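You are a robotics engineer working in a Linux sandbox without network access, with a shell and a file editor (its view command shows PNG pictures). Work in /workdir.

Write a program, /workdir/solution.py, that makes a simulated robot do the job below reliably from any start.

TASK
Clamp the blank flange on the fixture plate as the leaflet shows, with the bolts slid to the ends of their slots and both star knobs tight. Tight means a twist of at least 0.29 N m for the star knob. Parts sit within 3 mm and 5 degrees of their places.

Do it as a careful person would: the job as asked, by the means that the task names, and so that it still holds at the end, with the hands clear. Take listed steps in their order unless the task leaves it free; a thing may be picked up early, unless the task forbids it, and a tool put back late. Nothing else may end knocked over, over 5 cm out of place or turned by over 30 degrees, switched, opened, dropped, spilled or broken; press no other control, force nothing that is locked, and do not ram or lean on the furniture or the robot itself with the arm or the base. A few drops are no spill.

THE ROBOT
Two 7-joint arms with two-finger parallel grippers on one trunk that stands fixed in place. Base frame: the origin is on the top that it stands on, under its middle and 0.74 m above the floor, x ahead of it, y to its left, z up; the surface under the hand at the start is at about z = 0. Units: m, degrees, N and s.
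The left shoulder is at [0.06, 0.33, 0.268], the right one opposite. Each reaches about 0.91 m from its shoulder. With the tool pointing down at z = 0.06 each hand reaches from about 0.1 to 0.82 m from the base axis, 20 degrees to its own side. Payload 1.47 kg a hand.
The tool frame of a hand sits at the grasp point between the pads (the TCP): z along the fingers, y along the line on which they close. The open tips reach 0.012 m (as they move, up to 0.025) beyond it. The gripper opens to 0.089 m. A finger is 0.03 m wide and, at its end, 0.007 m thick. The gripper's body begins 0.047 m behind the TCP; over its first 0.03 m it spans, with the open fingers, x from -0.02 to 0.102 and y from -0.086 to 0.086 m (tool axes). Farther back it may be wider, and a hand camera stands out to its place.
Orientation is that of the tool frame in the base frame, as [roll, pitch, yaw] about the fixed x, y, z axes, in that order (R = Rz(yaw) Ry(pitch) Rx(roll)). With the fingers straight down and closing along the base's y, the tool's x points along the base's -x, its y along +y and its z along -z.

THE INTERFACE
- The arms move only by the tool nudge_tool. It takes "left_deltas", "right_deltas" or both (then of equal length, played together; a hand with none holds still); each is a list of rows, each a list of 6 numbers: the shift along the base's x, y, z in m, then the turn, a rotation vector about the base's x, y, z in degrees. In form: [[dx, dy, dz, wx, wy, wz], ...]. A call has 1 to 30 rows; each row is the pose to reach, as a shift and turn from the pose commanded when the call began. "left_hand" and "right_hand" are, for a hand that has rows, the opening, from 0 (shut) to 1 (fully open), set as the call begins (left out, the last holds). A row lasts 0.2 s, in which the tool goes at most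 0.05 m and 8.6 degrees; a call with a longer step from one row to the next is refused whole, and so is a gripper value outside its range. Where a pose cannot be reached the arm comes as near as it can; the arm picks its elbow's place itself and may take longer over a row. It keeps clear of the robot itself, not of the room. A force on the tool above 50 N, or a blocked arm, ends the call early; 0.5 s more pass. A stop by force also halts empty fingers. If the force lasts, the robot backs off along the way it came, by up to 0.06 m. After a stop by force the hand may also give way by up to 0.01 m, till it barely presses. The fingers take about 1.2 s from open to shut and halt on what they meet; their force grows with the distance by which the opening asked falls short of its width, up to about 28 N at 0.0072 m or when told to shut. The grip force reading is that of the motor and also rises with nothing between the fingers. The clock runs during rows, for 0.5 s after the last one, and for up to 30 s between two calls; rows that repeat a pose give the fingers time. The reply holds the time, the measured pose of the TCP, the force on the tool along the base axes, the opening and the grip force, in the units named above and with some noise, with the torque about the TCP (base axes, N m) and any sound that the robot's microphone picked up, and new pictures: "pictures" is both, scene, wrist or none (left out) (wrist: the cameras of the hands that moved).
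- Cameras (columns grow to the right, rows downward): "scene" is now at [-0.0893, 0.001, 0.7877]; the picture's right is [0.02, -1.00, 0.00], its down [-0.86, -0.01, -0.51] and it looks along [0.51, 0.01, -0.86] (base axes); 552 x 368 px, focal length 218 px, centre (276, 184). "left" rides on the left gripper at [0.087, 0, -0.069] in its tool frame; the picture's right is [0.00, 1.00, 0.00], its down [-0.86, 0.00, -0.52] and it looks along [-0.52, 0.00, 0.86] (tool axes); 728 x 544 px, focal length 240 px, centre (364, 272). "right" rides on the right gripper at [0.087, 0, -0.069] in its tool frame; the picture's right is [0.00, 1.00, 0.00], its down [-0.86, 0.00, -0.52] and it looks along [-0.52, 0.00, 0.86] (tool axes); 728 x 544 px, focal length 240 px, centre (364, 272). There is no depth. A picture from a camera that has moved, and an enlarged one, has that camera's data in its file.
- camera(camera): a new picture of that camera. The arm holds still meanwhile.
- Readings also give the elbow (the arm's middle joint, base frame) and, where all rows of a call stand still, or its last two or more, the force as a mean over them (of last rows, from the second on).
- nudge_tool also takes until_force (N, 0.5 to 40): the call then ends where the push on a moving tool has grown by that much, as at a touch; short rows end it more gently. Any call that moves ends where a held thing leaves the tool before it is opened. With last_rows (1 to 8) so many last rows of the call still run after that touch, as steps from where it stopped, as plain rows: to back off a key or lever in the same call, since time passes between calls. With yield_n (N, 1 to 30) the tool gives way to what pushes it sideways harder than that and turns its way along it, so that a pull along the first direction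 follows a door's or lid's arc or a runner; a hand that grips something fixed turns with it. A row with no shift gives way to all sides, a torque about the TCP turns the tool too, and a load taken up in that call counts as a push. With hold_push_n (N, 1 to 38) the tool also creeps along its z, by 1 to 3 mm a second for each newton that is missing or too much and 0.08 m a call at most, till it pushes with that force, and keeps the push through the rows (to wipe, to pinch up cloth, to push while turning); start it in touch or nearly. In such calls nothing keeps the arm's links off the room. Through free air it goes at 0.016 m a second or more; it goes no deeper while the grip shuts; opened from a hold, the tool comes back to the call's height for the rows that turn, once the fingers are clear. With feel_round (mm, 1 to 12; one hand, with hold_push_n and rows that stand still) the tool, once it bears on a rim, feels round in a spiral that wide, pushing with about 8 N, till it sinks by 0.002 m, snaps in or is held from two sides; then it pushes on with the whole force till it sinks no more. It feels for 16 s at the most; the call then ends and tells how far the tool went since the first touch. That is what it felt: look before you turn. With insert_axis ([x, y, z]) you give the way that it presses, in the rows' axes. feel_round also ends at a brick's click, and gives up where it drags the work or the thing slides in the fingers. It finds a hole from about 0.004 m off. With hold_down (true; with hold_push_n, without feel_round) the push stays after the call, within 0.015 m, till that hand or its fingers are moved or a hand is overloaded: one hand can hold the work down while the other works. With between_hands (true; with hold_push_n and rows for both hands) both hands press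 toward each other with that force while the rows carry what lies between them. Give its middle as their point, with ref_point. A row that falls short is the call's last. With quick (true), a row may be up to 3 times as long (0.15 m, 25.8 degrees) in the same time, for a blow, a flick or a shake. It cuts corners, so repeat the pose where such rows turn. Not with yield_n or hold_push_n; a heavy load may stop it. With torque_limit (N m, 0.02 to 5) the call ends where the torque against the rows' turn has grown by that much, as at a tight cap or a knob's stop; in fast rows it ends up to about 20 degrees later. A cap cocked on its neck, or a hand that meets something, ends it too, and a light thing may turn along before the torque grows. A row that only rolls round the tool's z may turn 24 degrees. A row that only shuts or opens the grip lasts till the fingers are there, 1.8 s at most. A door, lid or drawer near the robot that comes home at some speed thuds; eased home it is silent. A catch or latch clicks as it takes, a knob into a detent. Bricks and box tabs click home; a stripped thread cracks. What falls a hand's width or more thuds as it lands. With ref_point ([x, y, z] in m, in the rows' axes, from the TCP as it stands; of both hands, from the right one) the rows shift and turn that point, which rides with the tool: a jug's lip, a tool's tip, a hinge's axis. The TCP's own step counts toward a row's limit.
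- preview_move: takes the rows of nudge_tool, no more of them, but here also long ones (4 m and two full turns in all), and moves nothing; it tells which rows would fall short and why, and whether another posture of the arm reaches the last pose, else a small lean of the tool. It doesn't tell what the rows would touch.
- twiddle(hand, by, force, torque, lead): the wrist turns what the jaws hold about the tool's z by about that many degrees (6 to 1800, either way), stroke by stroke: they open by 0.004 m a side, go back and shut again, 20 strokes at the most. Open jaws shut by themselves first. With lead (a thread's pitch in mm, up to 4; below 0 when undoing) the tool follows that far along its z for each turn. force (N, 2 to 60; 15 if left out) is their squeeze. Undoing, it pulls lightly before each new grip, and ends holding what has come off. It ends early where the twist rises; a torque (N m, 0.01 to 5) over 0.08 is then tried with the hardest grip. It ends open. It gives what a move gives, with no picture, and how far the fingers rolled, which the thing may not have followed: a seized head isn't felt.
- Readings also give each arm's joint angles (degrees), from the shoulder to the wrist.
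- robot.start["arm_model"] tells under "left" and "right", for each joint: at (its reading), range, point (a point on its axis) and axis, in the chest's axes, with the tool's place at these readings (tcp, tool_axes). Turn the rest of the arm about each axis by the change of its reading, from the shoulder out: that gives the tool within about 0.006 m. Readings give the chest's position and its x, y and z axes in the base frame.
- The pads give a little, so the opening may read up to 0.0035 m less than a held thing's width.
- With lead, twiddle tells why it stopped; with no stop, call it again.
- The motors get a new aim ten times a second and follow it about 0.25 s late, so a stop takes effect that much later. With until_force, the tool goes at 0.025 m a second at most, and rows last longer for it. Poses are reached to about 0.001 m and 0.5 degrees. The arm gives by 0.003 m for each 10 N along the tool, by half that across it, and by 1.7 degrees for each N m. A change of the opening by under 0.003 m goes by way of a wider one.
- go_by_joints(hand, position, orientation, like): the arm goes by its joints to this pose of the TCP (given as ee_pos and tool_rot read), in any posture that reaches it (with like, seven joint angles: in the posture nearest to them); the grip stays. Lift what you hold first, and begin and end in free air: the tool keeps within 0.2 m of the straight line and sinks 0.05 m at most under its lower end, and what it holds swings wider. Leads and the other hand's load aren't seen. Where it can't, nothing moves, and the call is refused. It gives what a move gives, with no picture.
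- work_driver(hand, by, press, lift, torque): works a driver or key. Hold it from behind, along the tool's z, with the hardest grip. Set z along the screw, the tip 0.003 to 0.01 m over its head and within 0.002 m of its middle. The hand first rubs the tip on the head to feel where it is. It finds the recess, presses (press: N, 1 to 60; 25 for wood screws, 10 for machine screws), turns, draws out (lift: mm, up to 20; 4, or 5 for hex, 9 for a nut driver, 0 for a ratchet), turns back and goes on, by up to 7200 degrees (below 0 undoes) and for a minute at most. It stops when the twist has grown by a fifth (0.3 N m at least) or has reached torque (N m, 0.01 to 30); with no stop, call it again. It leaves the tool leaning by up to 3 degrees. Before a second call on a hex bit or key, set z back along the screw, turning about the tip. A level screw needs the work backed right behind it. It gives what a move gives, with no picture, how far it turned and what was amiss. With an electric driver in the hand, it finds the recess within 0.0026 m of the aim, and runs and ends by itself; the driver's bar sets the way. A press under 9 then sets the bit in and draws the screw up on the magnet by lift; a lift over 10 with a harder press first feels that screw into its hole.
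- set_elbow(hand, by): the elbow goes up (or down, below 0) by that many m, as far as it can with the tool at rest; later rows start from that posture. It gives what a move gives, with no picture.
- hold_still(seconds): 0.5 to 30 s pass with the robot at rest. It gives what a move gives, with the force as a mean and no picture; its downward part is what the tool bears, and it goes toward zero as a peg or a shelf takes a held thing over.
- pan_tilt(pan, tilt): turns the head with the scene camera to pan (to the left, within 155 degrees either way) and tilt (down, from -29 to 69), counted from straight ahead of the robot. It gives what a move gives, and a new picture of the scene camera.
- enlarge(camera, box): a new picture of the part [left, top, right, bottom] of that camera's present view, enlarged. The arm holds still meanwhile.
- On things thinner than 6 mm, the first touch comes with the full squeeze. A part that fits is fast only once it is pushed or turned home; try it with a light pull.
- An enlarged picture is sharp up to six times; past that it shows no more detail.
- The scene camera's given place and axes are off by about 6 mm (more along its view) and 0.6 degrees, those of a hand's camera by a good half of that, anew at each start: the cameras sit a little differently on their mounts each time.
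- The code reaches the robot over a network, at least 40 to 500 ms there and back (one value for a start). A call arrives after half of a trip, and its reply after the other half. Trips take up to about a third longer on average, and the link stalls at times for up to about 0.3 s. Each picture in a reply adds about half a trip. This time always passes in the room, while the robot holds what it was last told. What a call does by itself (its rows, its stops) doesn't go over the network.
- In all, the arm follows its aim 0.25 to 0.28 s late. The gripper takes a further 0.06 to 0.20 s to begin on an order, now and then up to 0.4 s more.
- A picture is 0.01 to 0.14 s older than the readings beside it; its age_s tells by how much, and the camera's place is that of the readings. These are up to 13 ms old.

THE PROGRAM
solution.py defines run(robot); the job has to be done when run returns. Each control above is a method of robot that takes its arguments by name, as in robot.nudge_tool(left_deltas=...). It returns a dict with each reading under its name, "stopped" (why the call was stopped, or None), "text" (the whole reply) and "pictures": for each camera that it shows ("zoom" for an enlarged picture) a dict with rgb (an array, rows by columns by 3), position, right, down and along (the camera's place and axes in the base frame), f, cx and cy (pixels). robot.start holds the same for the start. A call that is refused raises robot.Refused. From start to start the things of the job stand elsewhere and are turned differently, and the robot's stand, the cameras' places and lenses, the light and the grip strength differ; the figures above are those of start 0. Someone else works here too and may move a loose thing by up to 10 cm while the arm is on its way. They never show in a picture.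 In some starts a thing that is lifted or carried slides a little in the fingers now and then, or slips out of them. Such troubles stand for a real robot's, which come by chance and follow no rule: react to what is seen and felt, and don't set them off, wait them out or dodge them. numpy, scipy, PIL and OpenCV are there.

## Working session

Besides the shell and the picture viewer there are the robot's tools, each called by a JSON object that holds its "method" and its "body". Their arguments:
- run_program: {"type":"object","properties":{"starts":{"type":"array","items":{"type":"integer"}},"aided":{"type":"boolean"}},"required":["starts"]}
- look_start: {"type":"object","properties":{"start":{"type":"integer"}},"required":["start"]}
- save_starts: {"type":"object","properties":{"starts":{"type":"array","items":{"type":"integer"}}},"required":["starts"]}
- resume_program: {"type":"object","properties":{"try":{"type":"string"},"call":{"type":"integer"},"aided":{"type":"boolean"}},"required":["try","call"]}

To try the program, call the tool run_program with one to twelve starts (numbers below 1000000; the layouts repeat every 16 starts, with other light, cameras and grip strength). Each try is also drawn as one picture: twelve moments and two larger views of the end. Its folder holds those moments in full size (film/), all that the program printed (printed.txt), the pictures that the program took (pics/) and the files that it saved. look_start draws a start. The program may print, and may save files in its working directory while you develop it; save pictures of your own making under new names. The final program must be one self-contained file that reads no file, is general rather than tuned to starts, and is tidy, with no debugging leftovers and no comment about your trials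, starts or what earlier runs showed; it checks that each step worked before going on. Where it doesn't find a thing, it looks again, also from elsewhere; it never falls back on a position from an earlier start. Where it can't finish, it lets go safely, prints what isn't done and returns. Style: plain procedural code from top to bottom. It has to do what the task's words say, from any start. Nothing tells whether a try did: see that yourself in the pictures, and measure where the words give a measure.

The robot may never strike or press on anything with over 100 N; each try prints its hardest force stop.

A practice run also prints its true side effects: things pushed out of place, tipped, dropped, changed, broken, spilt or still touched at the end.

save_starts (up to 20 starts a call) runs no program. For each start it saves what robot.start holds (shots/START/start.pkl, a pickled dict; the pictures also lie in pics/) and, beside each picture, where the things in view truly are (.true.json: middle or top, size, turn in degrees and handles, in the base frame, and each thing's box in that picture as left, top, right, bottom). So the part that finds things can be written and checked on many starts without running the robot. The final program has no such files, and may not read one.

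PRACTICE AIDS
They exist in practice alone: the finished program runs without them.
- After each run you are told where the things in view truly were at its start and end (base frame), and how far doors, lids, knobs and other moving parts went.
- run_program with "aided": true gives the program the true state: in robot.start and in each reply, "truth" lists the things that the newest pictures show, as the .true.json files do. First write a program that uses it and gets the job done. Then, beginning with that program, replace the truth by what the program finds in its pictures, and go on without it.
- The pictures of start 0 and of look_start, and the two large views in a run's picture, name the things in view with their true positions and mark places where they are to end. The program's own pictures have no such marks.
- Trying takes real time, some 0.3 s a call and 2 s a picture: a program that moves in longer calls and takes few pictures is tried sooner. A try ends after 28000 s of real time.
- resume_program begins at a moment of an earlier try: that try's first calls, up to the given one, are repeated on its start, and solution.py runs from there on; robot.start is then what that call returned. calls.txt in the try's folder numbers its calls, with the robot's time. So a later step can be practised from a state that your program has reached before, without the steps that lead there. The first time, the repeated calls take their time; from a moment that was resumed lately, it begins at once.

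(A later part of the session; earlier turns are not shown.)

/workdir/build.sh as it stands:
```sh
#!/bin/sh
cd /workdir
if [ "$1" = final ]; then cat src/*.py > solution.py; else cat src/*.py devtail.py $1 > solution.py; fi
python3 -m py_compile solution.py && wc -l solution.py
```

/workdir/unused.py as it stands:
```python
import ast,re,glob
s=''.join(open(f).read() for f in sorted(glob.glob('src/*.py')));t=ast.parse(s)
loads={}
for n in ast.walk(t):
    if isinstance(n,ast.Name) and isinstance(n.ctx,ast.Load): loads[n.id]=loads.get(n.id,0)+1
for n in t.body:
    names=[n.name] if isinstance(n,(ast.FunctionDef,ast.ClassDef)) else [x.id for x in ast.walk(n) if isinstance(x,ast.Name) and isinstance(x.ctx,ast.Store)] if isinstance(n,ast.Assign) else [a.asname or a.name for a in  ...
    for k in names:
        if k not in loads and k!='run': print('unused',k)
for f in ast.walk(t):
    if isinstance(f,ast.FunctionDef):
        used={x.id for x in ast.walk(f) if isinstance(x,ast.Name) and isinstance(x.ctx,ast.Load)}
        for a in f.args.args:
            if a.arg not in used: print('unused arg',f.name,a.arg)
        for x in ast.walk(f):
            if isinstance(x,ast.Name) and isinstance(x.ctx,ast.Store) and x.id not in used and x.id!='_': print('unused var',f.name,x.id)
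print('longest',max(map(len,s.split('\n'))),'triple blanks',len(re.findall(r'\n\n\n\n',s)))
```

```bash
cd /workdir && cat src/80_handle.py
```

```text
# ---------------------------------------------------------------- handling one part

def in_reach(job, hand, pose):
    row = row_to(job, hand, pose)
    text = job['robot'].preview_move(**{f'{hand}_deltas': [(row * share).tolist() for share in (0.5, 1)]})['text']
    return 'fall short' not in text


def confirm(job, hand, part):
    """Measures a resting part afresh from where the hand is; tells whether it shows there."""
    name, middle = part['name'], frame(middle_of(part))
    view = among(hand_view(job, hand, middle[:3, 3], MODELS[name]['radius'] + 0.025), others(job, part))
    if lowest(MODELS[name], part['pose']) > 0.004:
        return measure_on_plate(job, part, [view]) > SHOWS
    yaws = (0, 180) if name == 'strap' else (0,)
    pose, score = examine(name, [middle @ frame(turn=UP * yaw) @ inverse(middle) @ part['pose'] for yaw in yaws], [view], 0.008)
    if score > SURE:
        part['pose'] = pose
    return score > SURE


def feel_down(job, hand, width):
    """Sets the finger tips down on what a low part lies on, so that they hold all of its height."""
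    if opening_of(job, hand) > width + SPARE + 0.003:
        set_fingers(job, hand, width + SPARE)
    nudge(job, hand, [0, 0, -0.006, 0, 0, 0], 10, until_force=2.5)


def take(job, plan):
    """Shuts the fingers on a part with the planned grip."""
    part, hand, width = plan['part'], plan['hand'], plan['width']
    name, planned = part['name'], part['pose'] @ plan['grip']
    ready_fingers(job, hand, plan['opening'])
    if not (travel(job, hand, backed_off(planned, HOVER), TIGHT_SPOT) and in_reach(job, hand, planned)):
        job['refused'].append((hand, planned))
        park(job, hand)
        raise Trouble(f'the {hand} arm does not reach the {name}')
    if not confirm(job, hand, part):
        job['refused'].append((hand, planned))
        raise lost(part)
    pose = part['pose'] @ plan['grip']
    if np.linalg.norm(pose[:3, 3] - planned[:3, 3]) > 0.004 or np.linalg.norm(turn_of(pose @ inverse(planned))) > 12:
        raise Trouble(f'the {name} has shifted')
    stages = (0.035, 0.01), (0.006, 0.005), (0, 0.003)
    if not all(glide(job, hand, backed_off(pose, distance), step, until_force=6) for distance, step in stages):
        glide(job, hand, backed_off(pose, HOVER))
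        job['refused'].append((hand, planned))
        raise Trouble(f'the fingers meet something at the {name}')
    if lowest(gripper_shape(round(width / MM)), pose) < lowest(MODELS[name], part['pose']) + 0.005:
        feel_down(job, hand, width)
    off = apply(inverse(tool_pose(job, hand)), pose[:3, 3])
    set_fingers(job, hand, 0)
    if abs(opening_of(job, hand) - width) > 0.003:
        set_fingers(job, hand, max(opening_of(job, hand) + SPARE, plan['opening']))
        glide(job, hand, backed_off(pose, HOVER))
        raise lost(part)
    job['held'] = dict(part=part, hand=hand, width=width, grip=plan['grip'] @ frame(-off * [1, 0, 1]))


def lift(job):
    """Lifts the held part and sees whether it has come along; from the fixture it goes straight up, as it may be on a bolt."""
    hand, height = job['held']['hand'], lowest(MODELS[job['held']['part']['name']], held_pose(job))
    if height > 0.008:
        above = shifted(tool_pose(job, hand), UP * max(CLEAR_HEIGHT - height, 0.025))
        free = glide(job, hand, above, step=0.004, until_force=SNAG)
    else:
        free = draw_up(job, hand, 0.025)
    if measure_hold(job) > 0.012 or not free:
        let_down(job)


def measure_hold(job):
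    """Measures how the part sits between the fingers; gives how far it has slid or swivelled there."""
    check_hold(job)
    held, before = job['held'], held_pose(job)
    model, tool = MODELS[held['part']['name']], tool_pose(job, held['hand'])
    view = among(hand_view(job, held['hand'], apply(before, model['middle']), model['radius'] + 0.015), others(job, held['part']))
    pinch, angles = tool @ frame(UP * 0.015), np.arange(-18, 19, 3)
    swivels = [pinch @ frame(turn=(0, angle, 0)) @ inverse(pinch) @ before for angle in angles]
    aside = unit(np.cross(UP, tool[:3, 1]))
    axes = np.c_[aside, tool[:3, 1], np.cross(aside, tool[:3, 1])]
    steps = level_shifts(0.006, 0.018, 0.0005) + (0, 0.01, 0)
    slides = steps @ axes[:, [0, 2, 1]].T
    doubts = np.minimum(abs(steps), 0.012) @ [40, 8, 0] + 0.015 * abs(angles)[:, None]
    scores = np.array([edge_scores(model, swivel, view, slides, 0.0006) for swivel in swivels]) - doubts
    i, j = np.unravel_index(scores.argmax(), scores.shape)
    pose = fit(model, shifted(swivels[i], slides[j]), [view], [0.3, 0.3, 0.3, 0, 0.5, 1], axes, reaches=(1.2, 0.8))
    held['grip'] = inverse(pose) @ tool
    return apart(model, pose, before)


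def carry(job, pose):
    """Brings the held part to a pose in free air, allowing for how it sits in the fingers; tells whether there was a way."""
    held = job['held']
    for _ in range(3):
        if not travel(job, held['hand'], pose @ held['grip'], TIGHT_SPOT):
            return False
        measure_hold(job)
        if apart(MODELS[held['part']['name']], held_pose(job), pose) < 0.003:
            break
    return True


def push_to(job, pose, force=4):
    """Moves the held part slowly toward a pose till it meets something; gives its height over that pose."""
    glide(job, job['held']['hand'], pose @ job['held']['grip'], step=0.0012, until_force=force)
    check_hold(job)
    return (held_pose(job) - pose)[2, 3]


def lower(job, target, entry):
    """Lowers the held part into its target; tells whether it went in.

    If it is held up it is rubbed round the rim; a bolt would swivel at that, and is tried to both sides instead."""
    hand, name = job['held']['hand'], job['held']['part']['name']
    across = job['plate']['pose'][:3, 1] * MM

    def home():
        return (held_pose(job) - target)[2, 3] < min(0.0035, entry / 2)

    for _ in range(3):
        if not carry(job, shifted(target, UP * (entry + 0.008))):
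            break
        for aside in (0, 0, 0.8, -0.8, 1.6, -1.6) if name == 'bolt' else (0,):
            above = shifted(target, UP * (entry + 0.0025) + across * aside)
            for _ in range(2):
                glide(job, hand, above @ job['held']['grip'], step=0.004)
            push_to(job, shifted(held_pose(job), UP * -(entry + 0.006)), force=3.5)
            if home():
                return True
        for _ in range(0 if name == 'bolt' else 2):
            nudge(job, hand, np.zeros(6), 3, hold_push_n=7, feel_round=4, insert_axis=[0, 0, -1])
            check_hold(job)
            if home():
                return True
        glide(job, hand, shifted(tool_pose(job, hand), UP * (target[2, 3] + entry + 0.008 - held_pose(job)[2, 3])), step=0.005)
    return False


def let_go(job):
    """Opens the fingers and draws the hand up from the part."""
    held, hand = job['held'], job['held']['hand']
    held['part']['pose'], job['held'] = held_pose(job), None
    set_fingers(job, hand, held['width'] + SPARE)
    glide(job, hand, shifted(backed_off(tool_pose(job, hand), 0.02), UP * 0.03), step=0.012)


def let_down(job):
    """Lowers the held part straight down till it bears, and lets it go there; it has to be found anew."""
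    part = job['held']['part']
    depth = lowest(MODELS[part['name']], held_pose(job)) + 0.005
    nudge(job, job['held']['hand'], [0, 0, -depth, 0, 0, 0], 30, until_force=3)
    let_go(job)
    raise lost(part)


def set_down(job, target):
    """Sets the held part down on the table; tells whether there was a way."""
    part = job['held']['part']
    if not carry(job, shifted(target, UP * 0.012)):
        return False
    push_to(job, shifted(target, UP * -0.005), force=3)
    let_go(job)
    part['pose'] = target
    return True


def open_spots(job, part):
    """Open places that the hands reach from above: three near a part's way to the plate, and two wide ones on each side."""
    spots = apply(job['plate']['pose'], level_shifts(0.24, 0.52, 0.04))
    hands = np.array([nearer_hand(job, spot) for spot in spots])
    radii = np.array([bearing(job, hand, spot)[0] for hand, spot in zip(hands, spots)])
    rooms = np.linalg.norm(obstacles(job['things'])[::3, None, :2] - spots[:, :2], axis=2).min(0)
    rooms[(radii < 0.27) | (radii > 0.5) | (spots[:, 0] < 0.12)] = -1
    near = spots[rooms > min(MODELS[part['name']]['radius'] + 0.05, np.sort(rooms)[-6])]
    ways_there = np.linalg.norm(near - middle_of(part), axis=1) + np.linalg.norm(near - job['plate']['pose'][:3, 3], axis=1)
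    wide = [spots[np.argsort(abs(radii - 0.35) / 2 - rooms + (hands != hand))][:4:3] for hand in HANDS]
    return near[np.argsort(ways_there)][:6:2], np.concatenate(wide)


def upright_places(job, part):
    near, wide = open_spots(job, part)
    return [pose for spot in (np.r_[near, wide] if has_fallen(part) else near) for pose in alike(part['name'], frame(spot))]


def lying_places(job, part, rests):
    """Poses in which a part lies on a wide open place in some ways, across the line from the nearer arm."""
    model, (_, wide), poses = MODELS[part['name']], open_spots(job, part), []
    for spot, across, rest in itertools.product(wide, (90, -90), rests):
        out = spot - job['arms'][nearer_hand(job, spot)]['shoulder']
        pose = frame(turn=UP * (across + np.degrees(np.arctan2(out[1], out[0]) - np.arctan2(rest[1, 2], rest[0, 2])))) @ rest
        poses.append(shifted(pose, spot - apply(pose, model['middle']) * [1, 1, 0] - UP * lowest(model, pose)))
    return poses


def plan_relay(job, part):
    """A plan to set a part on an open place from where it can be taken better: upright if that can be done.

    What is upside down is tipped so that it comes to lie on its side, a strap on its edge so that it comes to lie flat."""
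    name, lean = part['name'], lean_of(part['pose'])
    if name == 'strap' and lean > 60:
        places = lying_places(job, part, [frame(turn=(55 * side, 0, 0)) for side in (1, -1)])
    elif lean > 150:
        places = lying_places(job, part, alike(name, frame(turn=(105, 0, 0))))
    else:
        places = upright_places(job, part)
    plan = choose_grip(job, part, places, 0)
    if plan['cost'] > 15 and has_fallen(part):
        plan = cheapest([plan, choose_grip(job, part, lying_places(job, part, [part['pose']]), 0)])
    return dict(plan, cost=plan['cost'] + 6, relay=True)


def put_away(job):
    """Sets the held part down on an open place, or else where it came from, or else where it is."""
    held = job['held']
    part, cloud = held['part'], obstacles(others(job, held['part']))
    places = upright_places(job, part)
    places.sort(key=lambda place: place_strain(job, held['hand'], held['width'], place @ held['grip'], 0, cloud))
    if not any(set_down(job, place) for place in places[:3] + [part['pose']]):
        let_down(job)


def find_again(job, part):
    """Looks for a lost part near its last place."""
    job['things'] = others(job, part)
    place = middle_of(part) * [1, 1, 0]
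    views = look_at(job, place, 0.2, 3, height=0.18)
    for fallen in (False, True):
        if missing(job)[part['name']]:
            find_parts(job, views, place, (0.26, 0.26), fallen)


def look_everywhere(job, name, seats):
    """Looks for what is missing of a kind all over the table, and then on the plate and in some seats."""
    views = []
    for turn in (0, 20):
        if missing(job)[name]:
            views += [view for hand in HANDS for view in look_over_table(job, hand, turn)]
        for fallen in (False, True):
            if missing(job)[name]:
                search_table(job, views, fallen=fallen)
        if missing(job)[name]:
            search_plate(job, name, seats)
```

```bash
cd /workdir && ./build.sh final && python3 unused.py; wc solution.py; md5sum solution.py; cp solution.py old/final_042.py; rm -rf old/src_042; cp -r src old/src_042; grep -n "open(\|pickle\|truth\|debug\|np.load" solution.py | head; sed -n 1,40p solution.py
```

```text
1824 solution.py
unused _
unused _
longest 130 triple blanks 0
 1824 11175 87546 solution.py
1080fc1bc98d6548d8954b77635249a5  solution.py
"""Clamps the blank flange on the drilling fixture, in the order of the leaflet."""
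import functools
import itertools

import cv2
import numpy as np
from scipy import ndimage
from scipy.spatial import ConvexHull
from scipy.spatial.transform import Rotation

MM = 0.001
UP = np.array([0.0, 0.0, 1.0])
STEEL, DARK, RED, GOLD, BLUE = range(5)


# ---------------------------------------------------------------- poses (4 x 4 matrices)

def frame(position=(0, 0, 0), turn=(0, 0, 0)):
    """The pose at a position, turned by a rotation vector in degrees."""
    pose = np.eye(4)
    pose[:3, :3] = cv2.Rodrigues(np.radians(np.array(turn, float)))[0]
    pose[:3, 3] = position
    return pose


def apply(pose, points):
    return np.asarray(points, float) @ pose[:3, :3].T + pose[:3, 3]


def inverse(pose):
    return np.linalg.inv(pose)


def turn_of(pose):
    return Rotation.from_matrix(pose[:3, :3]).as_rotvec(degrees=True)


def yaw_of(pose):
    return np.degrees(np.arctan2(pose[1, 0], pose[0, 0]))
```

{"method": "run_program", "body": {"starts": [7008,7009,7010,7011,7012,7013,7014,7015]}}

```text
start 7008: the program ran to its end; ended at 827 s after 536 calls; force stops 0; side effects: none; picture: runs/042_start7008/film.png
truly, at the start (base frame, m): centring plug middle [0.177, 0.086, 0.023], turned 138.0 degrees; blank flange middle [0.459, 0.442, 0.016], turned 14.0 degrees; heel post middle [0.369, 0.296, 0.02], turned -12.0 degrees; slot bolt middle [0.362, -0.402, 0.039], turned -164.0 degrees; clamp strap middle [0.513, -0.228, 0.007], turned 117.0 degrees; thick washer middle [0.429, -0.09, 0.004], turned -49.0 degrees; heel post middle [0.194, 0.296, 0.02], turned -94.0 degrees; slot bolt middle [0.377, -0.215, 0.039], turned 136.0 degrees; clamp strap middle [0.363, -0.321, 0.007], turned -175.0 degrees; thick washer middle [0.509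, -0.327, 0.004], turned 34.0 degrees; star knob middle [0.17, -0.248, 0.015], turned 35.0 degrees; star knob middle [0.198, -0.332, 0.015], turned -132.0 degrees; leaflet middle [0.607, 0.069, 0.133], turned -95.0 degrees; pin holder middle [0.265, 0.37, 0.011], turned -90.0 degrees
truly, at the end (base frame, m): centring plug middle [0.34, 0.07, 0.043], turned 171.0 degrees; blank flange middle [0.34, 0.07, 0.06], turned -49.0 degrees; heel post middle [0.34, 0.198, 0.042], turned -35.0 degrees; clamp strap middle [0.34, 0.166, 0.061], turned 90.0 degrees; heel post middle [0.34, -0.058, 0.042], turned -123.0 degrees; slot bolt middle [0.339, 0.157, 0.052], turned 177.0 degrees; clamp strap middle [0.339, -0.025, 0.061], turned -90.0 degrees; thick washer middle [0.34, 0.157, 0.072], turned 123.0 degrees; star knob middle [0.339, -0.017, 0.091], turned -50.0 degrees; star knob middle [0.339, 0.157, 0.091], turned -114.0 degrees
the flange is not where it was; trying again
The flange is clamped and both knobs are tight.

start 7009: the program ran to its end; ended at 805 s after 490 calls; force stops 0; side effects: none; picture: runs/042_start7009/film.png
truly, at the start (base frame, m): centring plug middle [0.209, 0.253, 0.023], turned -155.0 degrees; blank flange middle [0.092, 0.166, 0.016], turned -165.0 degrees; heel post middle [0.317, 0.424, 0.02], turned 14.0 degrees; slot bolt middle [0.159, -0.101, 0.039], turned 178.0 degrees; clamp strap middle [0.343, -0.191, 0.007], turned -143.0 degrees; thick washer middle [0.157, -0.019, 0.004], turned -170.0 degrees; heel post middle [0.302, 0.289, 0.02], turned 121.0 degrees; slot bolt middle [0.263, -0.157, 0.039], turned 85.0 degrees; clamp strap middle [0.092, 0.018, 0.007], turned -74.0 degrees; thick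 washer middle [0.179, -0.198, 0.004], turned 176.0 degrees; star knob middle [0.245, -0.296, 0.015], turned -90.0 degrees; star knob middle [0.237, -0.458, 0.015], turned -48.0 degrees; leaflet middle [0.557, 0.11, 0.133], turned -86.0 degrees; pin holder middle [0.215, 0.37, 0.011], turned -90.0 degrees
truly, at the end (base frame, m): centring plug middle [0.29, 0.07, 0.043], turned -121.0 degrees; blank flange middle [0.29, 0.07, 0.06], turned -133.0 degrees; heel post middle [0.29, 0.198, 0.042], turned -75.0 degrees; slot bolt middle [0.289, -0.017, 0.052], turned 177.0 degrees; clamp strap middle [0.29, 0.165, 0.061], turned 90.0 degrees; thick washer middle [0.29, 0.157, 0.072], turned -172.0 degrees; heel post middle [0.29, -0.058, 0.042], turned 63.0 degrees; slot bolt middle [0.289, 0.157, 0.052], turned 87.0 degrees; clamp strap middle [0.29, -0.026, 0.061], turned -90.0 degrees; star knob middle [0.289, -0.017, 0.091], turned -100.0 degrees; star knob middle [0.289, 0.157, 0.091], turned 9.0 degrees
The flange is clamped and both knobs are tight.

start 7010: the program ran to its end; ended at 972 s after 647 calls; force stops 0; side effects: none; picture: runs/042_start7010/film.png
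truly, at the start (base frame, m): centring plug middle [0.34, 0.403, 0.023], turned 103.0 degrees; blank flange middle [0.394, 0.532, 0.016], turned -1.0 degrees; heel post middle [0.145, 0.176, 0.02], turned -36.0 degrees; slot bolt middle [0.427, -0.168, 0.039], turned -138.0 degrees; clamp strap middle [0.258, -0.202, 0.007], turned 120.0 degrees; thick washer middle [0.352, -0.244, 0.004], turned -88.0 degrees; heel post middle [0.427, 0.306, 0.02], turned 123.0 degrees; slot bolt middle [0.148, -0.194, 0.039], turned -84.0 degrees; clamp strap middle [0.568, -0.147, 0.007], turned -172.0 degrees; thick washer middle [0.478, -0.164, 0.004], turned 28.0 degrees; star knob middle [0.388, -0.056, 0.015], turned 151.0 degrees; star knob middle [0.195, -0.329, 0.015], turned 96.0 degrees; pin holder middle [0.265, 0.47, 0.011], turned -90.0 degrees; leaflet middle [0.594, 0.191, 0.133], turned -92.0 degrees
truly, at the end (base frame, m): centring plug middle [0.34, 0.17, 0.043], turned 74.0 degrees; blank flange middle [0.34, 0.17, 0.06], turned -63.0 degrees; heel post middle [0.34, 0.042, 0.042], turned -65.0 degrees; clamp strap middle [0.339, 0.075, 0.061], turned -89.0 degrees; heel post middle [0.34, 0.298, 0.042], turned 152.0 degrees; clamp strap middle [0.34, 0.266, 0.061], turned 89.0 degrees; thick washer middle [0.339, 0.257, 0.072], turned 87.0 degrees; star knob middle [0.339, 0.257, 0.091], turned 73.0 degrees; star knob middle [0.339, 0.083, 0.091], turned 82.0 degrees; pin holder middle [0.265, 0.47, 0.011], turned -90.0 degrees
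the bolt does not go into its place; trying again
the bolt has shifted; trying again
the bolt is not where it was; trying again
the washer is not where it was; trying again
The flange is clamped and both knobs are tight.

start 7011: the program ran to its end; ended at 885 s after 531 calls; force stops 0; side effects: none; picture: runs/042_start7011/film.png
truly, at the start (base frame, m): centring plug middle [0.155, 0.232, 0.023], turned -92.0 degrees; blank flange middle [0.402, 0.215, 0.016], turned -177.0 degrees; heel post middle [0.333, 0.379, 0.02], turned -75.0 degrees; slot bolt middle [0.106, -0.088, 0.039], turned -41.0 degrees; clamp strap middle [0.377, -0.437, 0.007], turned 45.0 degrees; thick washer middle [0.153, -0.338, 0.004], turned 96.0 degrees; heel post middle [0.163, 0.084, 0.02], turned -61.0 degrees; slot bolt middle [0.34, -0.35, 0.039], turned 41.0 degrees; clamp strap middle [0.226, -0.34, 0.007], turned 95.0 degrees; thick washer middle [0.195, -0.199, 0.004], turned -44.0 degrees; star knob middle [0.345, -0.271, 0.015], turned -93.0 degrees; leaflet middle [0.544, -0.087, 0.133], turned -87.0 degrees; pin holder middle [0.265, 0.27, 0.011], turned -90.0 degrees
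truly, at the end (base frame, m): centring plug middle [0.34, -0.03, 0.043], turned -87.0 degrees; blank flange middle [0.34, -0.03, 0.06], turned 154.0 degrees; heel post middle [0.34, -0.158, 0.042], turned -136.0 degrees; slot bolt middle [0.34, -0.117, 0.052], turned -3.0 degrees; clamp strap middle [0.34, 0.066, 0.061], turned 91.0 degrees; heel post middle [0.34, 0.098, 0.042], turned -57.0 degrees; slot bolt middle [0.339, 0.057, 0.052], turned 86.0 degrees; clamp strap middle [0.34, -0.126, 0.061], turned -90.0 degrees; thick washer middle [0.34, 0.057, 0.072], turned -14.0 degrees; star knob middle [0.34, -0.117, 0.091], turned 80.0 degrees; star knob middle [0.339, 0.057, 0.091], turned -47.0 degrees
the fingers meet something at the flange; trying again
the flange is not where it was; trying again
The flange is clamped and both knobs are tight.

start 7012: the program ran to its end; ended at 778 s after 500 calls; force stops 0; side effects: none; picture: runs/042_start7012/film.png
truly, at the start (base frame, m): centring plug middle [0.163, 0.25, 0.023], turned 86.0 degrees; blank flange middle [0.561, 0.491, 0.016], turned -174.0 degrees; slot bolt middle [0.407, -0.108, 0.039], turned 110.0 degrees; clamp strap middle [0.18, 0.062, 0.007], turned -102.0 degrees; thick washer middle [0.388, -0.18, 0.004], turned 1.0 degrees; heel post middle [0.345, 0.413, 0.02], turned -29.0 degrees; slot bolt middle [0.422, -0.038, 0.039], turned -117.0 degrees; clamp strap middle [0.498, -0.098, 0.007], turned 5.0 degrees; thick washer middle [0.287, -0.233, 0.004], turned 75.0 degrees; star knob middle [0.15, -0.056, 0.015], turned -77.0 degrees; star knob middle [0.23, -0.079, 0.015], turned -42.0 degrees; pin holder middle [0.265, 0.47, 0.011], turned -90.0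 degrees; leaflet middle [0.613, 0.164, 0.133], turned -92.0 degrees
truly, at the end (base frame, m): centring plug middle [0.34, 0.17, 0.043], turned 146.0 degrees; blank flange middle [0.34, 0.17, 0.06], turned 156.0 degrees; heel post middle [0.34, 0.042, 0.042], turned -102.0 degrees; clamp strap middle [0.34, 0.266, 0.061], turned 90.0 degrees; thick washer middle [0.34, 0.257, 0.072], turned -34.0 degrees; heel post middle [0.34, 0.298, 0.042], turned -90.0 degrees; clamp strap middle [0.34, 0.075, 0.061], turned -90.0 degrees; star knob middle [0.34, 0.257, 0.091], turned -80.0 degrees; star knob middle [0.34, 0.083, 0.091], turned -100.0 degrees; pin holder middle [0.265, 0.47, 0.011], turned -90.0 degrees
The flange is clamped and both knobs are tight.

start 7013: the program ran to its end; ended at 761 s after 525 calls; force stops 0; side effects: none; picture: runs/042_start7013/film.png
truly, at the start (base frame, m): centring plug middle [0.097, 0.226, 0.023], turned 45.0 degrees; blank flange middle [0.443, 0.401, 0.016], turned -21.0 degrees; heel post middle [0.328, 0.468, 0.02], turned -60.0 degrees; slot bolt middle [0.413, -0.141, 0.039], turned -79.0 degrees; clamp strap middle [0.273, -0.182, 0.007], turned -19.0 degrees; thick washer middle [0.081, -0.099, 0.004], turned 59.0 degrees; heel post middle [0.44, 0.122, 0.02], turned 4.0 degrees; slot bolt middle [0.189, 0.1, 0.039], turned -41.0 degrees; clamp strap middle [0.293, -0.421, 0.007], turned -122.0 degrees; thick washer middle [0.282, -0.325, 0.004], turned -81.0 degrees; star knob middle [0.495, -0.239, 0.015], turned 2.0 degrees; star knob middle [0.395, -0.301, 0.015], turned 90.0 degrees; leaflet middle [0.605, 0.078, 0.133], turned -91.0 degrees; pin holder middle [0.265, 0.37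, 0.011], turned -90.0 degrees
truly, at the end (base frame, m): centring plug middle [0.34, 0.07, 0.043], turned 105.0 degrees; blank flange middle [0.34, 0.07, 0.06], turned -82.0 degrees; heel post middle [0.34, 0.198, 0.042], turned -122.0 degrees; slot bolt middle [0.339, 0.157, 0.052], turned -3.0 degrees; clamp strap middle [0.34, 0.166, 0.061], turned 89.0 degrees; thick washer middle [0.34, 0.157, 0.072], turned 56.0 degrees; heel post middle [0.34, -0.058, 0.042], turned 126.0 degrees; slot bolt middle [0.339, -0.017, 0.052], turned -94.0 degrees; clamp strap middle [0.339, -0.026, 0.061], turned -89.0 degrees; star knob middle [0.339, 0.157, 0.091], turned 12.0 degrees; star knob middle [0.339, -0.017, 0.091], turned 17.0 degrees
The flange is clamped and both knobs are tight.

start 7014: the program ran to its end; ended at 905 s after 499 calls; force stops 0; side effects: none; picture: runs/042_start7014/film.png
truly, at the start (base frame, m): centring plug middle [0.418, 0.506, 0.023], turned 1.0 degrees; blank flange middle [0.445, 0.381, 0.016], turned -89.0 degrees; heel post middle [0.195, 0.174, 0.02], turned -94.0 degrees; slot bolt middle [0.149, -0.199, 0.039], turned 57.0 degrees; clamp strap middle [0.34, -0.318, 0.007], turned -172.0 degrees; thick washer middle [0.478, -0.235, 0.004], turned 49.0 degrees; heel post middle [0.189, 0.31, 0.02], turned 14.0 degrees; slot bolt middle [0.239, 0.025, 0.039], turned 109.0 degrees; clamp strap middle [0.438, -0.128, 0.007], turned 120.0 degrees; thick washer middle [0.226, -0.124, 0.004], turned 56.0 degrees; star knob middle [0.424, -0.38, 0.015], turned 176.0 degrees; star knob middle [0.123, -0.078, 0.015], turned -128.0 degrees; leaflet middle [0.601, 0.044, 0.133], turned -90.0 degrees;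 pin holder middle [0.265, 0.37, 0.011], turned -90.0 degrees
truly, at the end (base frame, m): centring plug middle [0.34, 0.07, 0.043], turned -88.0 degrees; blank flange middle [0.34, 0.07, 0.06], turned -119.0 degrees; heel post middle [0.34, 0.198, 0.042], turned -3.0 degrees; slot bolt middle [0.339, -0.017, 0.052], turned 86.0 degrees; clamp strap middle [0.34, -0.026, 0.061], turned -89.0 degrees; thick washer middle [0.34, 0.157, 0.072], turned 141.0 degrees; heel post middle [0.34, -0.058, 0.042], turned 104.0 degrees; slot bolt middle [0.339, 0.157, 0.052], turned 86.0 degrees; clamp strap middle [0.34, 0.165, 0.061], turned 90.0 degrees; star knob middle [0.339, 0.157, 0.091], turned -176.0 degrees; star knob middle [0.339, -0.017, 0.091], turned 133.0 degrees
the plug is not where it was; trying again
The flange is clamped and both knobs are tight.

start 7015: the program ran to its end; ended at 773 s after 522 calls; force stops 0; side effects: none; picture: runs/042_start7015/film.png
truly, at the start (base frame, m): centring plug middle [0.101, 0.089, 0.023], turned -61.0 degrees; blank flange middle [0.437, 0.15, 0.016], turned -115.0 degrees; heel post middle [0.089, -0.107, 0.02], turned -10.0 degrees; slot bolt middle [0.446, -0.176, 0.039], turned 168.0 degrees; clamp strap middle [0.276, -0.775, 0.007], turned 117.0 degrees; thick washer middle [0.243, -0.453, 0.004], turned -70.0 degrees; heel post middle [0.169, -0.134, 0.02], turned -10.0 degrees; slot bolt middle [0.187, -0.269, 0.039], turned -7.0 degrees; clamp strap middle [0.33, -0.517, 0.007], turned 67.0 degrees; thick washer middle [0.176, -0.612, 0.004], turned 178.0 degrees; star knob middle [0.107, -0.473, 0.015], turned 35.0 degrees; star knob middle [0.307, -0.657, 0.015], turned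 -15.0 degrees; pin holder middle [0.265, 0.07, 0.011], turned -90.0 degrees; leaflet middle [0.6, -0.331, 0.133], turned -97.0 degrees
truly, at the end (base frame, m): centring plug middle [0.34, -0.23, 0.043], turned -33.0 degrees; blank flange middle [0.34, -0.23, 0.06], turned -147.0 degrees; heel post middle [0.34, -0.358, 0.042], turned -128.0 degrees; slot bolt middle [0.34, -0.144, 0.052], turned 179.0 degrees; clamp strap middle [0.34, -0.135, 0.061], turned 91.0 degrees; thick washer middle [0.34, -0.317, 0.072], turned 51.0 degrees; heel post middle [0.34, -0.102, 0.042], turned 21.0 degrees; clamp strap middle [0.34, -0.326, 0.061], turned -89.0 degrees; thick washer middle [0.34, -0.143, 0.072], turned -36.0 degrees; star knob middle [0.339, -0.317, 0.091], turned 68.0 degrees; star knob middle [0.34, -0.144, 0.091], turned 17.0 degrees
The flange is clamped and both knobs are tight.
```

{"method": "run_program", "body": {"starts": [7016,7017,7018,7019,7020,7021,7022,7023]}}

```text
start 7016: the program ran to its end; ended at 848 s after 484 calls; force stops 0; side effects: none; picture: runs/043_start7016/film.png
truly, at the start (base frame, m): centring plug middle [0.259, 0.584, 0.023], turned -177.0 degrees; blank flange middle [0.48, 0.427, 0.016], turned -90.0 degrees; heel post middle [0.446, 0.106, 0.02], turned 174.0 degrees; slot bolt middle [0.094, 0.073, 0.039], turned 107.0 degrees; clamp strap middle [0.257, -0.24, 0.007], turned 91.0 degrees; thick washer middle [0.224, -0.002, 0.004], turned 147.0 degrees; heel post middle [0.182, 0.254, 0.02], turned 156.0 degrees; slot bolt middle [0.404, -0.052, 0.039], turned -34.0 degrees; clamp strap middle [0.08, -0.18, 0.007], turned -147.0 degrees; thick washer middle [0.165, -0.174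, 0.004], turned -30.0 degrees; star knob middle [0.241, -0.097, 0.015], turned -68.0 degrees; star knob middle [0.383, -0.131, 0.015], turned -147.0 degrees; leaflet middle [0.596, 0.083, 0.133], turned -94.0 degrees; pin holder middle [0.265, 0.42, 0.011], turned -90.0 degrees
truly, at the end (base frame, m): centring plug middle [0.34, 0.12, 0.043], turned 93.0 degrees; blank flange middle [0.34, 0.12, 0.06], turned -119.0 degrees; heel post middle [0.34, 0.248, 0.042], turned -66.0 degrees; slot bolt middle [0.34, 0.033, 0.052], turned 87.0 degrees; clamp strap middle [0.34, 0.215, 0.061], turned 90.0 degrees; thick washer middle [0.34, 0.207, 0.072], turned -126.0 degrees; heel post middle [0.34, -0.008, 0.042], turned -85.0 degrees; slot bolt middle [0.34, 0.207, 0.052], turned -93.0 degrees; clamp strap middle [0.34, 0.024, 0.061], turned -90.0 degrees; star knob middle [0.34, 0.207, 0.091], turned -114.0 degrees; star knob middle [0.34, 0.033, 0.091], turned -171.0 degrees; pin holder middle [0.265, 0.42, 0.011], turned -90.0 degrees
The flange is clamped and both knobs are tight.

start 7017: the program ran to its end; ended at 966 s after 579 calls; force stops 0; side effects: none; picture: runs/043_start7017/film.png
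truly, at the start (base frame, m): centring plug middle [0.419, 0.308, 0.023], turned -3.0 degrees; blank flange middle [0.514, 0.445, 0.016], turned 58.0 degrees; heel post middle [0.362, 0.311, 0.02], turned 148.0 degrees; slot bolt middle [0.177, 0.091, 0.039], turned -64.0 degrees; clamp strap middle [0.11, -0.207, 0.007], turned 13.0 degrees; thick washer middle [0.176, -0.317, 0.004], turned -67.0 degrees; heel post middle [0.202, 0.02, 0.02], turned 36.0 degrees; slot bolt middle [0.327, -0.409, 0.039], turned 84.0 degrees; clamp strap middle [0.34, -0.178, 0.007], turned 106.0 degrees; thick washer middle [0.243, -0.104, 0.004], turned 91.0 degrees; star knob middle [0.399, -0.291, 0.015], turned 115.0 degrees; star knob middle [0.592, -0.225, 0.015], turned 12.0 degrees; leaflet middle [0.618, 0.113, 0.133], turned -89.0 degrees; pin holder middle [0.265, 0.37, 0.011], turned -90.0 degrees
truly, at the end (base frame, m): centring plug middle [0.34, 0.07, 0.043], turned -30.0 degrees; blank flange middle [0.34, 0.07, 0.06], turned -3.0 degrees; heel post middle [0.34, -0.058, 0.042], turned -101.0 degrees; slot bolt middle [0.34, -0.017, 0.052], turned -93.0 degrees; clamp strap middle [0.34, -0.026, 0.061], turned -91.0 degrees; heel post middle [0.34, 0.198, 0.042], turned 38.0 degrees; slot bolt middle [0.339, 0.157, 0.052], turned 177.0 degrees; clamp strap middle [0.34, 0.166, 0.061], turned 89.0 degrees; thick washer middle [0.34, 0.157, 0.072], turned 120.0 degrees; star knob middle [0.34, -0.017, 0.091], turned 89.0 degrees; star knob middle [0.339, 0.157, 0.091], turned 8.0 degrees
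the post is not where it was; trying again
The flange is clamped and both knobs are tight.

start 7018: the program ran to its end; ended at 987 s after 557 calls; force stops 0; side effects: none; picture: runs/043_start7018/film.png
truly, at the start (base frame, m): centring plug middle [0.132, -0.154, 0.023], turned -134.0 degrees; blank flange middle [0.387, 0.003, 0.016], turned -178.0 degrees; heel post middle [0.243, -0.07, 0.02], turned -71.0 degrees; slot bolt middle [0.257, -0.447, 0.039], turned -81.0 degrees; clamp strap middle [0.261, -0.727, 0.007], turned -97.0 degrees; thick washer middle [0.391, -0.454, 0.004], turned -35.0 degrees; heel post middle [0.433, 0.161, 0.02], turned 18.0 degrees; slot bolt middle [0.155, -0.437, 0.039], turned -65.0 degrees; clamp strap middle [0.069, -0.628, 0.007], turned -79.0 degrees; thick washer middle [0.361, -0.592, 0.004], turned -28.0 degrees; star knob middle [0.442, -0.701, 0.015], turned 168.0 degrees; star knob middle [0.479, -0.514, 0.015], turned 158.0 degrees; leaflet middle [0.588, -0.172, 0.133], turned -85.0 degrees; pin holder middle [0.265, 0.07, 0.011], turned -90.0 degrees
truly, at the end (base frame, m): centring plug middle [0.34, -0.23, 0.043], turned 166.0 degrees; blank flange middle [0.34, -0.23, 0.06], turned 153.0 degrees; heel post middle [0.34, -0.102, 0.042], turned -160.0 degrees; slot bolt middle [0.34, -0.143, 0.052], turned -3.0 degrees; clamp strap middle [0.34, -0.325, 0.061], turned -90.0 degrees; thick washer middle [0.34, -0.143, 0.072], turned 83.0 degrees; heel post middle [0.34, -0.358, 0.042], turned -69.0 degrees; clamp strap middle [0.34, -0.134, 0.061], turned 89.0 degrees; thick washer middle [0.34, -0.316, 0.072], turned 96.0 degrees; star knob middle [0.34, -0.316, 0.091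], turned 59.0 degrees; star knob middle [0.34, -0.143, 0.091], turned 134.0 degrees
the strap is not where it was; trying again
the knob is not where it was; trying again
The flange is clamped and both knobs are tight.

start 7019: the program ran to its end; ended at 855 s after 513 calls; force stops 0; side effects: none; picture: runs/043_start7019/film.png
truly, at the start (base frame, m): centring plug middle [0.167, 0.214, 0.023], turned 99.0 degrees; blank flange middle [0.393, 0.309, 0.016], turned 74.0 degrees; heel post middle [0.339, 0.171, 0.02], turned 52.0 degrees; slot bolt middle [0.167, 0.003, 0.039], turned -111.0 degrees; clamp strap middle [0.18, -0.495, 0.007], turned 83.0 degrees; thick washer middle [0.502, -0.471, 0.004], turned -56.0 degrees; heel post middle [0.212, 0.158, 0.02], turned -66.0 degrees; slot bolt middle [0.399, -0.265, 0.039], turned -8.0 degrees; clamp strap middle [0.265, -0.489, 0.007], turned -58.0 degrees; thick washer middle [0.443, -0.181, 0.004], turned -47.0 degrees; star knob middle [0.277, -0.225, 0.015], turned 134.0 degrees; star knob middle [0.196, -0.367, 0.015], turned 61.0 degrees; pin holder middle [0.265, 0.27, 0.011], turned -90.0 degrees; leaflet middle [0.591, -0.075, 0.133], turned -86.0 degrees
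truly, at the end (base frame, m): centring plug middle [0.34, -0.03, 0.043], turned 102.0 degrees; blank flange middle [0.34, -0.03, 0.06], turned 14.0 degrees; heel post middle [0.34, 0.098, 0.042], turned 51.0 degrees; slot bolt middle [0.339, 0.057, 0.052], turned -93.0 degrees; clamp strap middle [0.34, -0.125, 0.061], turned -90.0 degrees; thick washer middle [0.34, 0.057, 0.072], turned 64.0 degrees; heel post middle [0.34, -0.158, 0.042], turned -67.0 degrees; clamp strap middle [0.34, 0.066, 0.061], turned 90.0 degrees; star knob middle [0.339, 0.057, 0.091], turned 69.0 degrees; star knob middle [0.34, -0.117, 0.091], turned 18.0 degrees
the washer is not where it was; trying again
The flange is clamped and both knobs are tight.

start 7020: the program ran to its end; ended at 778 s after 488 calls; force stops 0; side effects: none; picture: runs/043_start7020/film.png
truly, at the start (base frame, m): centring plug middle [0.126, 0.22, 0.023], turned 159.0 degrees; blank flange middle [0.486, 0.336, 0.016], turned 162.0 degrees; heel post middle [0.221, 0.14, 0.02], turned -107.0 degrees; slot bolt middle [0.222, 0.013, 0.039], turned 49.0 degrees; clamp strap middle [0.22, -0.22, 0.007], turned 61.0 degrees; thick washer middle [0.409, -0.406, 0.004], turned -115.0 degrees; heel post middle [0.339, 0.336, 0.02], turned -83.0 degrees; slot bolt middle [0.121, -0.048, 0.039], turned -18.0 degrees; clamp strap middle [0.361, -0.527, 0.007], turned -67.0 degrees; thick washer middle [0.248, -0.474, 0.004], turned 33.0 degrees; star knob middle [0.206, -0.066, 0.015], turned 165.0 degrees; star knob middle [0.285, -0.314, 0.015], turned 164.0 degrees; leaflet middle [0.563, -0.132, 0.133], turned -106.0 degrees; pin holder middle [0.265, 0.27, 0.011], turned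 -90.0 degrees
truly, at the end (base frame, m): centring plug middle [0.34, -0.03, 0.043], turned -139.0 degrees; blank flange middle [0.34, -0.03, 0.06], turned 103.0 degrees; heel post middle [0.34, -0.158, 0.042], turned -106.0 degrees; slot bolt middle [0.339, -0.117, 0.052], turned 86.0 degrees; clamp strap middle [0.34, -0.126, 0.061], turned -90.0 degrees; thick washer middle [0.339, 0.056, 0.072], turned -26.0 degrees; heel post middle [0.34, 0.098, 0.042], turned -140.0 degrees; slot bolt middle [0.339, 0.057, 0.052], turned -3.0 degrees; clamp strap middle [0.34, 0.065, 0.061], turned 90.0 degrees; star knob middle [0.339, 0.057, 0.091], turned 127.0 degrees; star knob middle [0.339, -0.117, 0.091], turned 136.0 degrees
the knob is not where it was; trying again
The flange is clamped and both knobs are tight.

start 7021: the program ran to its end; ended at 777 s after 510 calls; force stops 0; side effects: none; picture: runs/043_start7021/film.png
truly, at the start (base frame, m): centring plug middle [0.225, 0.123, 0.023], turned -17.0 degrees; blank flange middle [0.422, 0.434, 0.016], turned -46.0 degrees; heel post middle [0.266, 0.251, 0.02], turned 3.0 degrees; slot bolt middle [0.097, -0.183, 0.039], turned -67.0 degrees; clamp strap middle [0.189, 0.013, 0.007], turned -50.0 degrees; thick washer middle [0.354, -0.172, 0.004], turned -108.0 degrees; heel post middle [0.418, 0.293, 0.02], turned 137.0 degrees; slot bolt middle [0.341, -0.223, 0.039], turned -165.0 degrees; clamp strap middle [0.496, -0.304, 0.007], turned -180.0 degrees; thick washer middle [0.166, -0.318, 0.004], turned 73.0 degrees; star knob middle [0.225, -0.171, 0.015], turned 162.0 degrees; star knob middle [0.249, -0.42, 0.015], turned 80.0 degrees; leaflet middle [0.59,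 0.059, 0.133], turned -96.0 degrees; pin holder middle [0.265, 0.37, 0.011], turned -90.0 degrees
truly, at the end (base frame, m): centring plug middle [0.34, 0.07, 0.043], turned -43.0 degrees; blank flange middle [0.34, 0.07, 0.06], turned -105.0 degrees; heel post middle [0.34, -0.058, 0.042], turned 33.0 degrees; clamp strap middle [0.34, 0.165, 0.061], turned 90.0 degrees; thick washer middle [0.339, 0.157, 0.072], turned -48.0 degrees; heel post middle [0.34, 0.198, 0.042], turned 77.0 degrees; slot bolt middle [0.339, 0.157, 0.052], turned -93.0 degrees; clamp strap middle [0.34, -0.025, 0.061], turned -90.0 degrees; star knob middle [0.339, 0.157, 0.091], turned 127.0 degrees; star knob middle [0.339, -0.017, 0.091], turned 75.0 degrees
The flange is clamped and both knobs are tight.

start 7022: the program ran to its end; ended at 802 s after 487 calls; force stops 0; side effects: none; picture: runs/043_start7022/film.png
truly, at the start (base frame, m): centring plug middle [0.174, 0.095, 0.023], turned -125.0 degrees; blank flange middle [0.508, 0.38, 0.016], turned -95.0 degrees; heel post middle [0.406, 0.475, 0.02], turned 162.0 degrees; slot bolt middle [0.41, -0.262, 0.039], turned -175.0 degrees; clamp strap middle [0.381, -0.175, 0.007], turned 43.0 degrees; thick washer middle [0.212, -0.061, 0.004], turned 172.0 degrees; heel post middle [0.495, 0.271, 0.02], turned 20.0 degrees; slot bolt middle [0.154, -0.315, 0.039], turned -70.0 degrees; clamp strap middle [0.126, -0.002, 0.007], turned 70.0 degrees; thick washer middle [0.231, -0.309, 0.004], turned -161.0 degrees; star knob middle [0.197, -0.137, 0.015], turned -109.0 degrees; star knob middle [0.507, -0.289, 0.015], turned 50.0 degrees; leaflet middle [0.6, 0.008, 0.133], turned -90.0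 degrees
truly, at the end (base frame, m): centring plug middle [0.34, 0.07, 0.043], turned -98.0 degrees; blank flange middle [0.34, 0.07, 0.06], turned -126.0 degrees; heel post middle [0.34, -0.058, 0.042], turned 79.0 degrees; slot bolt middle [0.339, 0.157, 0.052], turned -93.0 degrees; clamp strap middle [0.34, -0.025, 0.061], turned -90.0 degrees; thick washer middle [0.34, 0.157, 0.072], turned 169.0 degrees; heel post middle [0.34, 0.198, 0.042], turned -41.0 degrees; clamp strap middle [0.34, 0.166, 0.061], turned 89.0 degrees; star knob middle [0.34, -0.017, 0.091], turned 132.0 degrees; star knob middle [0.339, 0.157, 0.091], turned 65.0 degrees
The flange is clamped and both knobs are tight.

start 7023: the program ran to its end; ended at 1141 s after 577 calls; force stops 0; side effects: none; picture: runs/043_start7023/film.png
truly, at the start (base frame, m): centring plug middle [0.255, 0.441, 0.023], turned 64.0 degrees; blank flange middle [0.484, 0.31, 0.016], turned 166.0 degrees; heel post middle [0.323, 0.21, 0.02], turned 5.0 degrees; slot bolt middle [0.158, -0.117, 0.039], turned 54.0 degrees; thick washer middle [0.131, -0.224, 0.004], turned -163.0 degrees; heel post middle [0.119, 0.17, 0.02], turned 114.0 degrees; slot bolt middle [0.222, -0.283, 0.039], turned 174.0 degrees; clamp strap middle [0.294, -0.444, 0.007], turned 24.0 degrees; thick washer middle [0.225, -0.232, 0.004], turned 8.0 degrees; star knob middle [0.405, -0.251, 0.015], turned 67.0 degrees; star knob middle [0.337, -0.352, 0.015], turned 43.0 degrees; leaflet middle [0.57, -0.098, 0.133], turned -95.0 degrees; pin holder middle [0.265, 0.27, 0.011], turned -90.0 degrees
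truly, at the end (base frame, m): centring plug middle [0.34, -0.03, 0.043], turned -27.0 degrees; blank flange middle [0.34, -0.03, 0.06], turned 108.0 degrees; heel post middle [0.34, 0.098, 0.042], turned 35.0 degrees; slot bolt middle [0.34, 0.057, 0.052], turned 87.0 degrees; clamp strap middle [0.34, -0.126, 0.061], turned -91.0 degrees; clamp strap middle [0.34, 0.066, 0.061], turned 89.0 degrees; thick washer middle [0.34, 0.057, 0.072], turned 40.0 degrees; star knob middle [0.339, -0.117, 0.091], turned -43.0 degrees; star knob middle [0.34, 0.057, 0.091], turned -114.0 degrees
the washer is not where it was; trying again
the fingers meet something at the knob; trying again
the knob is not where it was; trying again
The flange is clamped and both knobs are tight.
```

```bash
cd /workdir && ls runs/042_start7008 runs/042_start7008/film; cat sh.py; cat > t72.py <<'E'
import glob, numpy as np
from PIL import Image, ImageDraw
ds=sorted(glob.glob('runs/04[23]_*'))
W,H=400,300
M=Image.new('RGB',(4*W,4*H))
for k,d in enumerate(ds):
    zs=sorted(glob.glob(d+'/pics/*_zoom.png'),key=lambda p:int(p.split('/')[-1].split('_')[0]))
    im=Image.open(zs[-1]).convert('RGB');im.thumbnail((W//2,H));M.paste(im,((k%4)*W,(k//4)*H))
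    ImageDraw.Draw(M).text(((k%4)*W+3,(k//4)*H+3),d[-4:],fill='yellow')
M.save('/tmp/endz.png')
print(Image.open(sorted(glob.glob(ds[0]+'/film/*'))[-1]).size)
E
python3 t72.py
```

```text
runs/042_start7008:
calls.txt
film
film.png
pics
printed.txt
solution.py

runs/042_start7008/film:
00_0s.png
01_32s.png
02_55s.png
03_101s.png
04_146s.png
05_210s.png
06_265s.png
07_367s.png
08_504s.png
09_664s.png
10_741s.png
11_827s.png
from PIL import Image,ImageDraw
import glob,sys
def sheet(files,name,cols,w):
    ims=[]
    for f in files:
        im=Image.open(f).convert('RGB');im=im.resize((w,w*3//4));ImageDraw.Draw(im).text((3,3),f.split('/')[-1],fill=(255,255,0));ims.append(im)
    S=Image.new('RGB',(w*cols,w*3//4*((len(ims)+cols-1)//cols)))
    for i,im in enumerate(ims): S.paste(im,(i%cols*w,i//cols*(w*3//4)))
    S.save(name)
if __name__=='__main__':
    F=sorted(glob.glob(sys.argv[1]+'/pics/*zoom.png'),key=lambda f:int(f.split('/')[-1].split('_')[0]))
    sheet(F[int(sys.argv[2]):int(sys.argv[3])],'pics/a.png',int(sys.argv[4]),int(sys.argv[5]))
(640, 400)
```

```bash
cd /workdir && cat > t72.py <<'E'
import glob, numpy as np
from PIL import Image, ImageDraw
ds=sorted(glob.glob('runs/04[23]_*'))
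W,H=480,240
M=Image.new('RGB',(4*W,4*H))
for k,d in enumerate(ds):
    zs=sorted(glob.glob(d+'/pics/*_zoom.png'),key=lambda p:int(p.split('/')[-1].split('_')[0]))
    im=Image.open(zs[-1]).convert('RGB');im=im.resize((200,200));M.paste(im,((k%4)*W+280,(k//4)*H+20))
    e=Image.open(sorted(glob.glob(d+'/film/*'))[-1]).convert('RGB').crop((200,90,480,330));M.paste(e,((k%4)*W,(k//4)*H))
    ImageDraw.Draw(M).text(((k%4)*W+3,(k//4)*H+3),d[-4:],fill='red')
M.save('pics/end_042.png')
E
python3 t72.py
```

```text
(no output)
```

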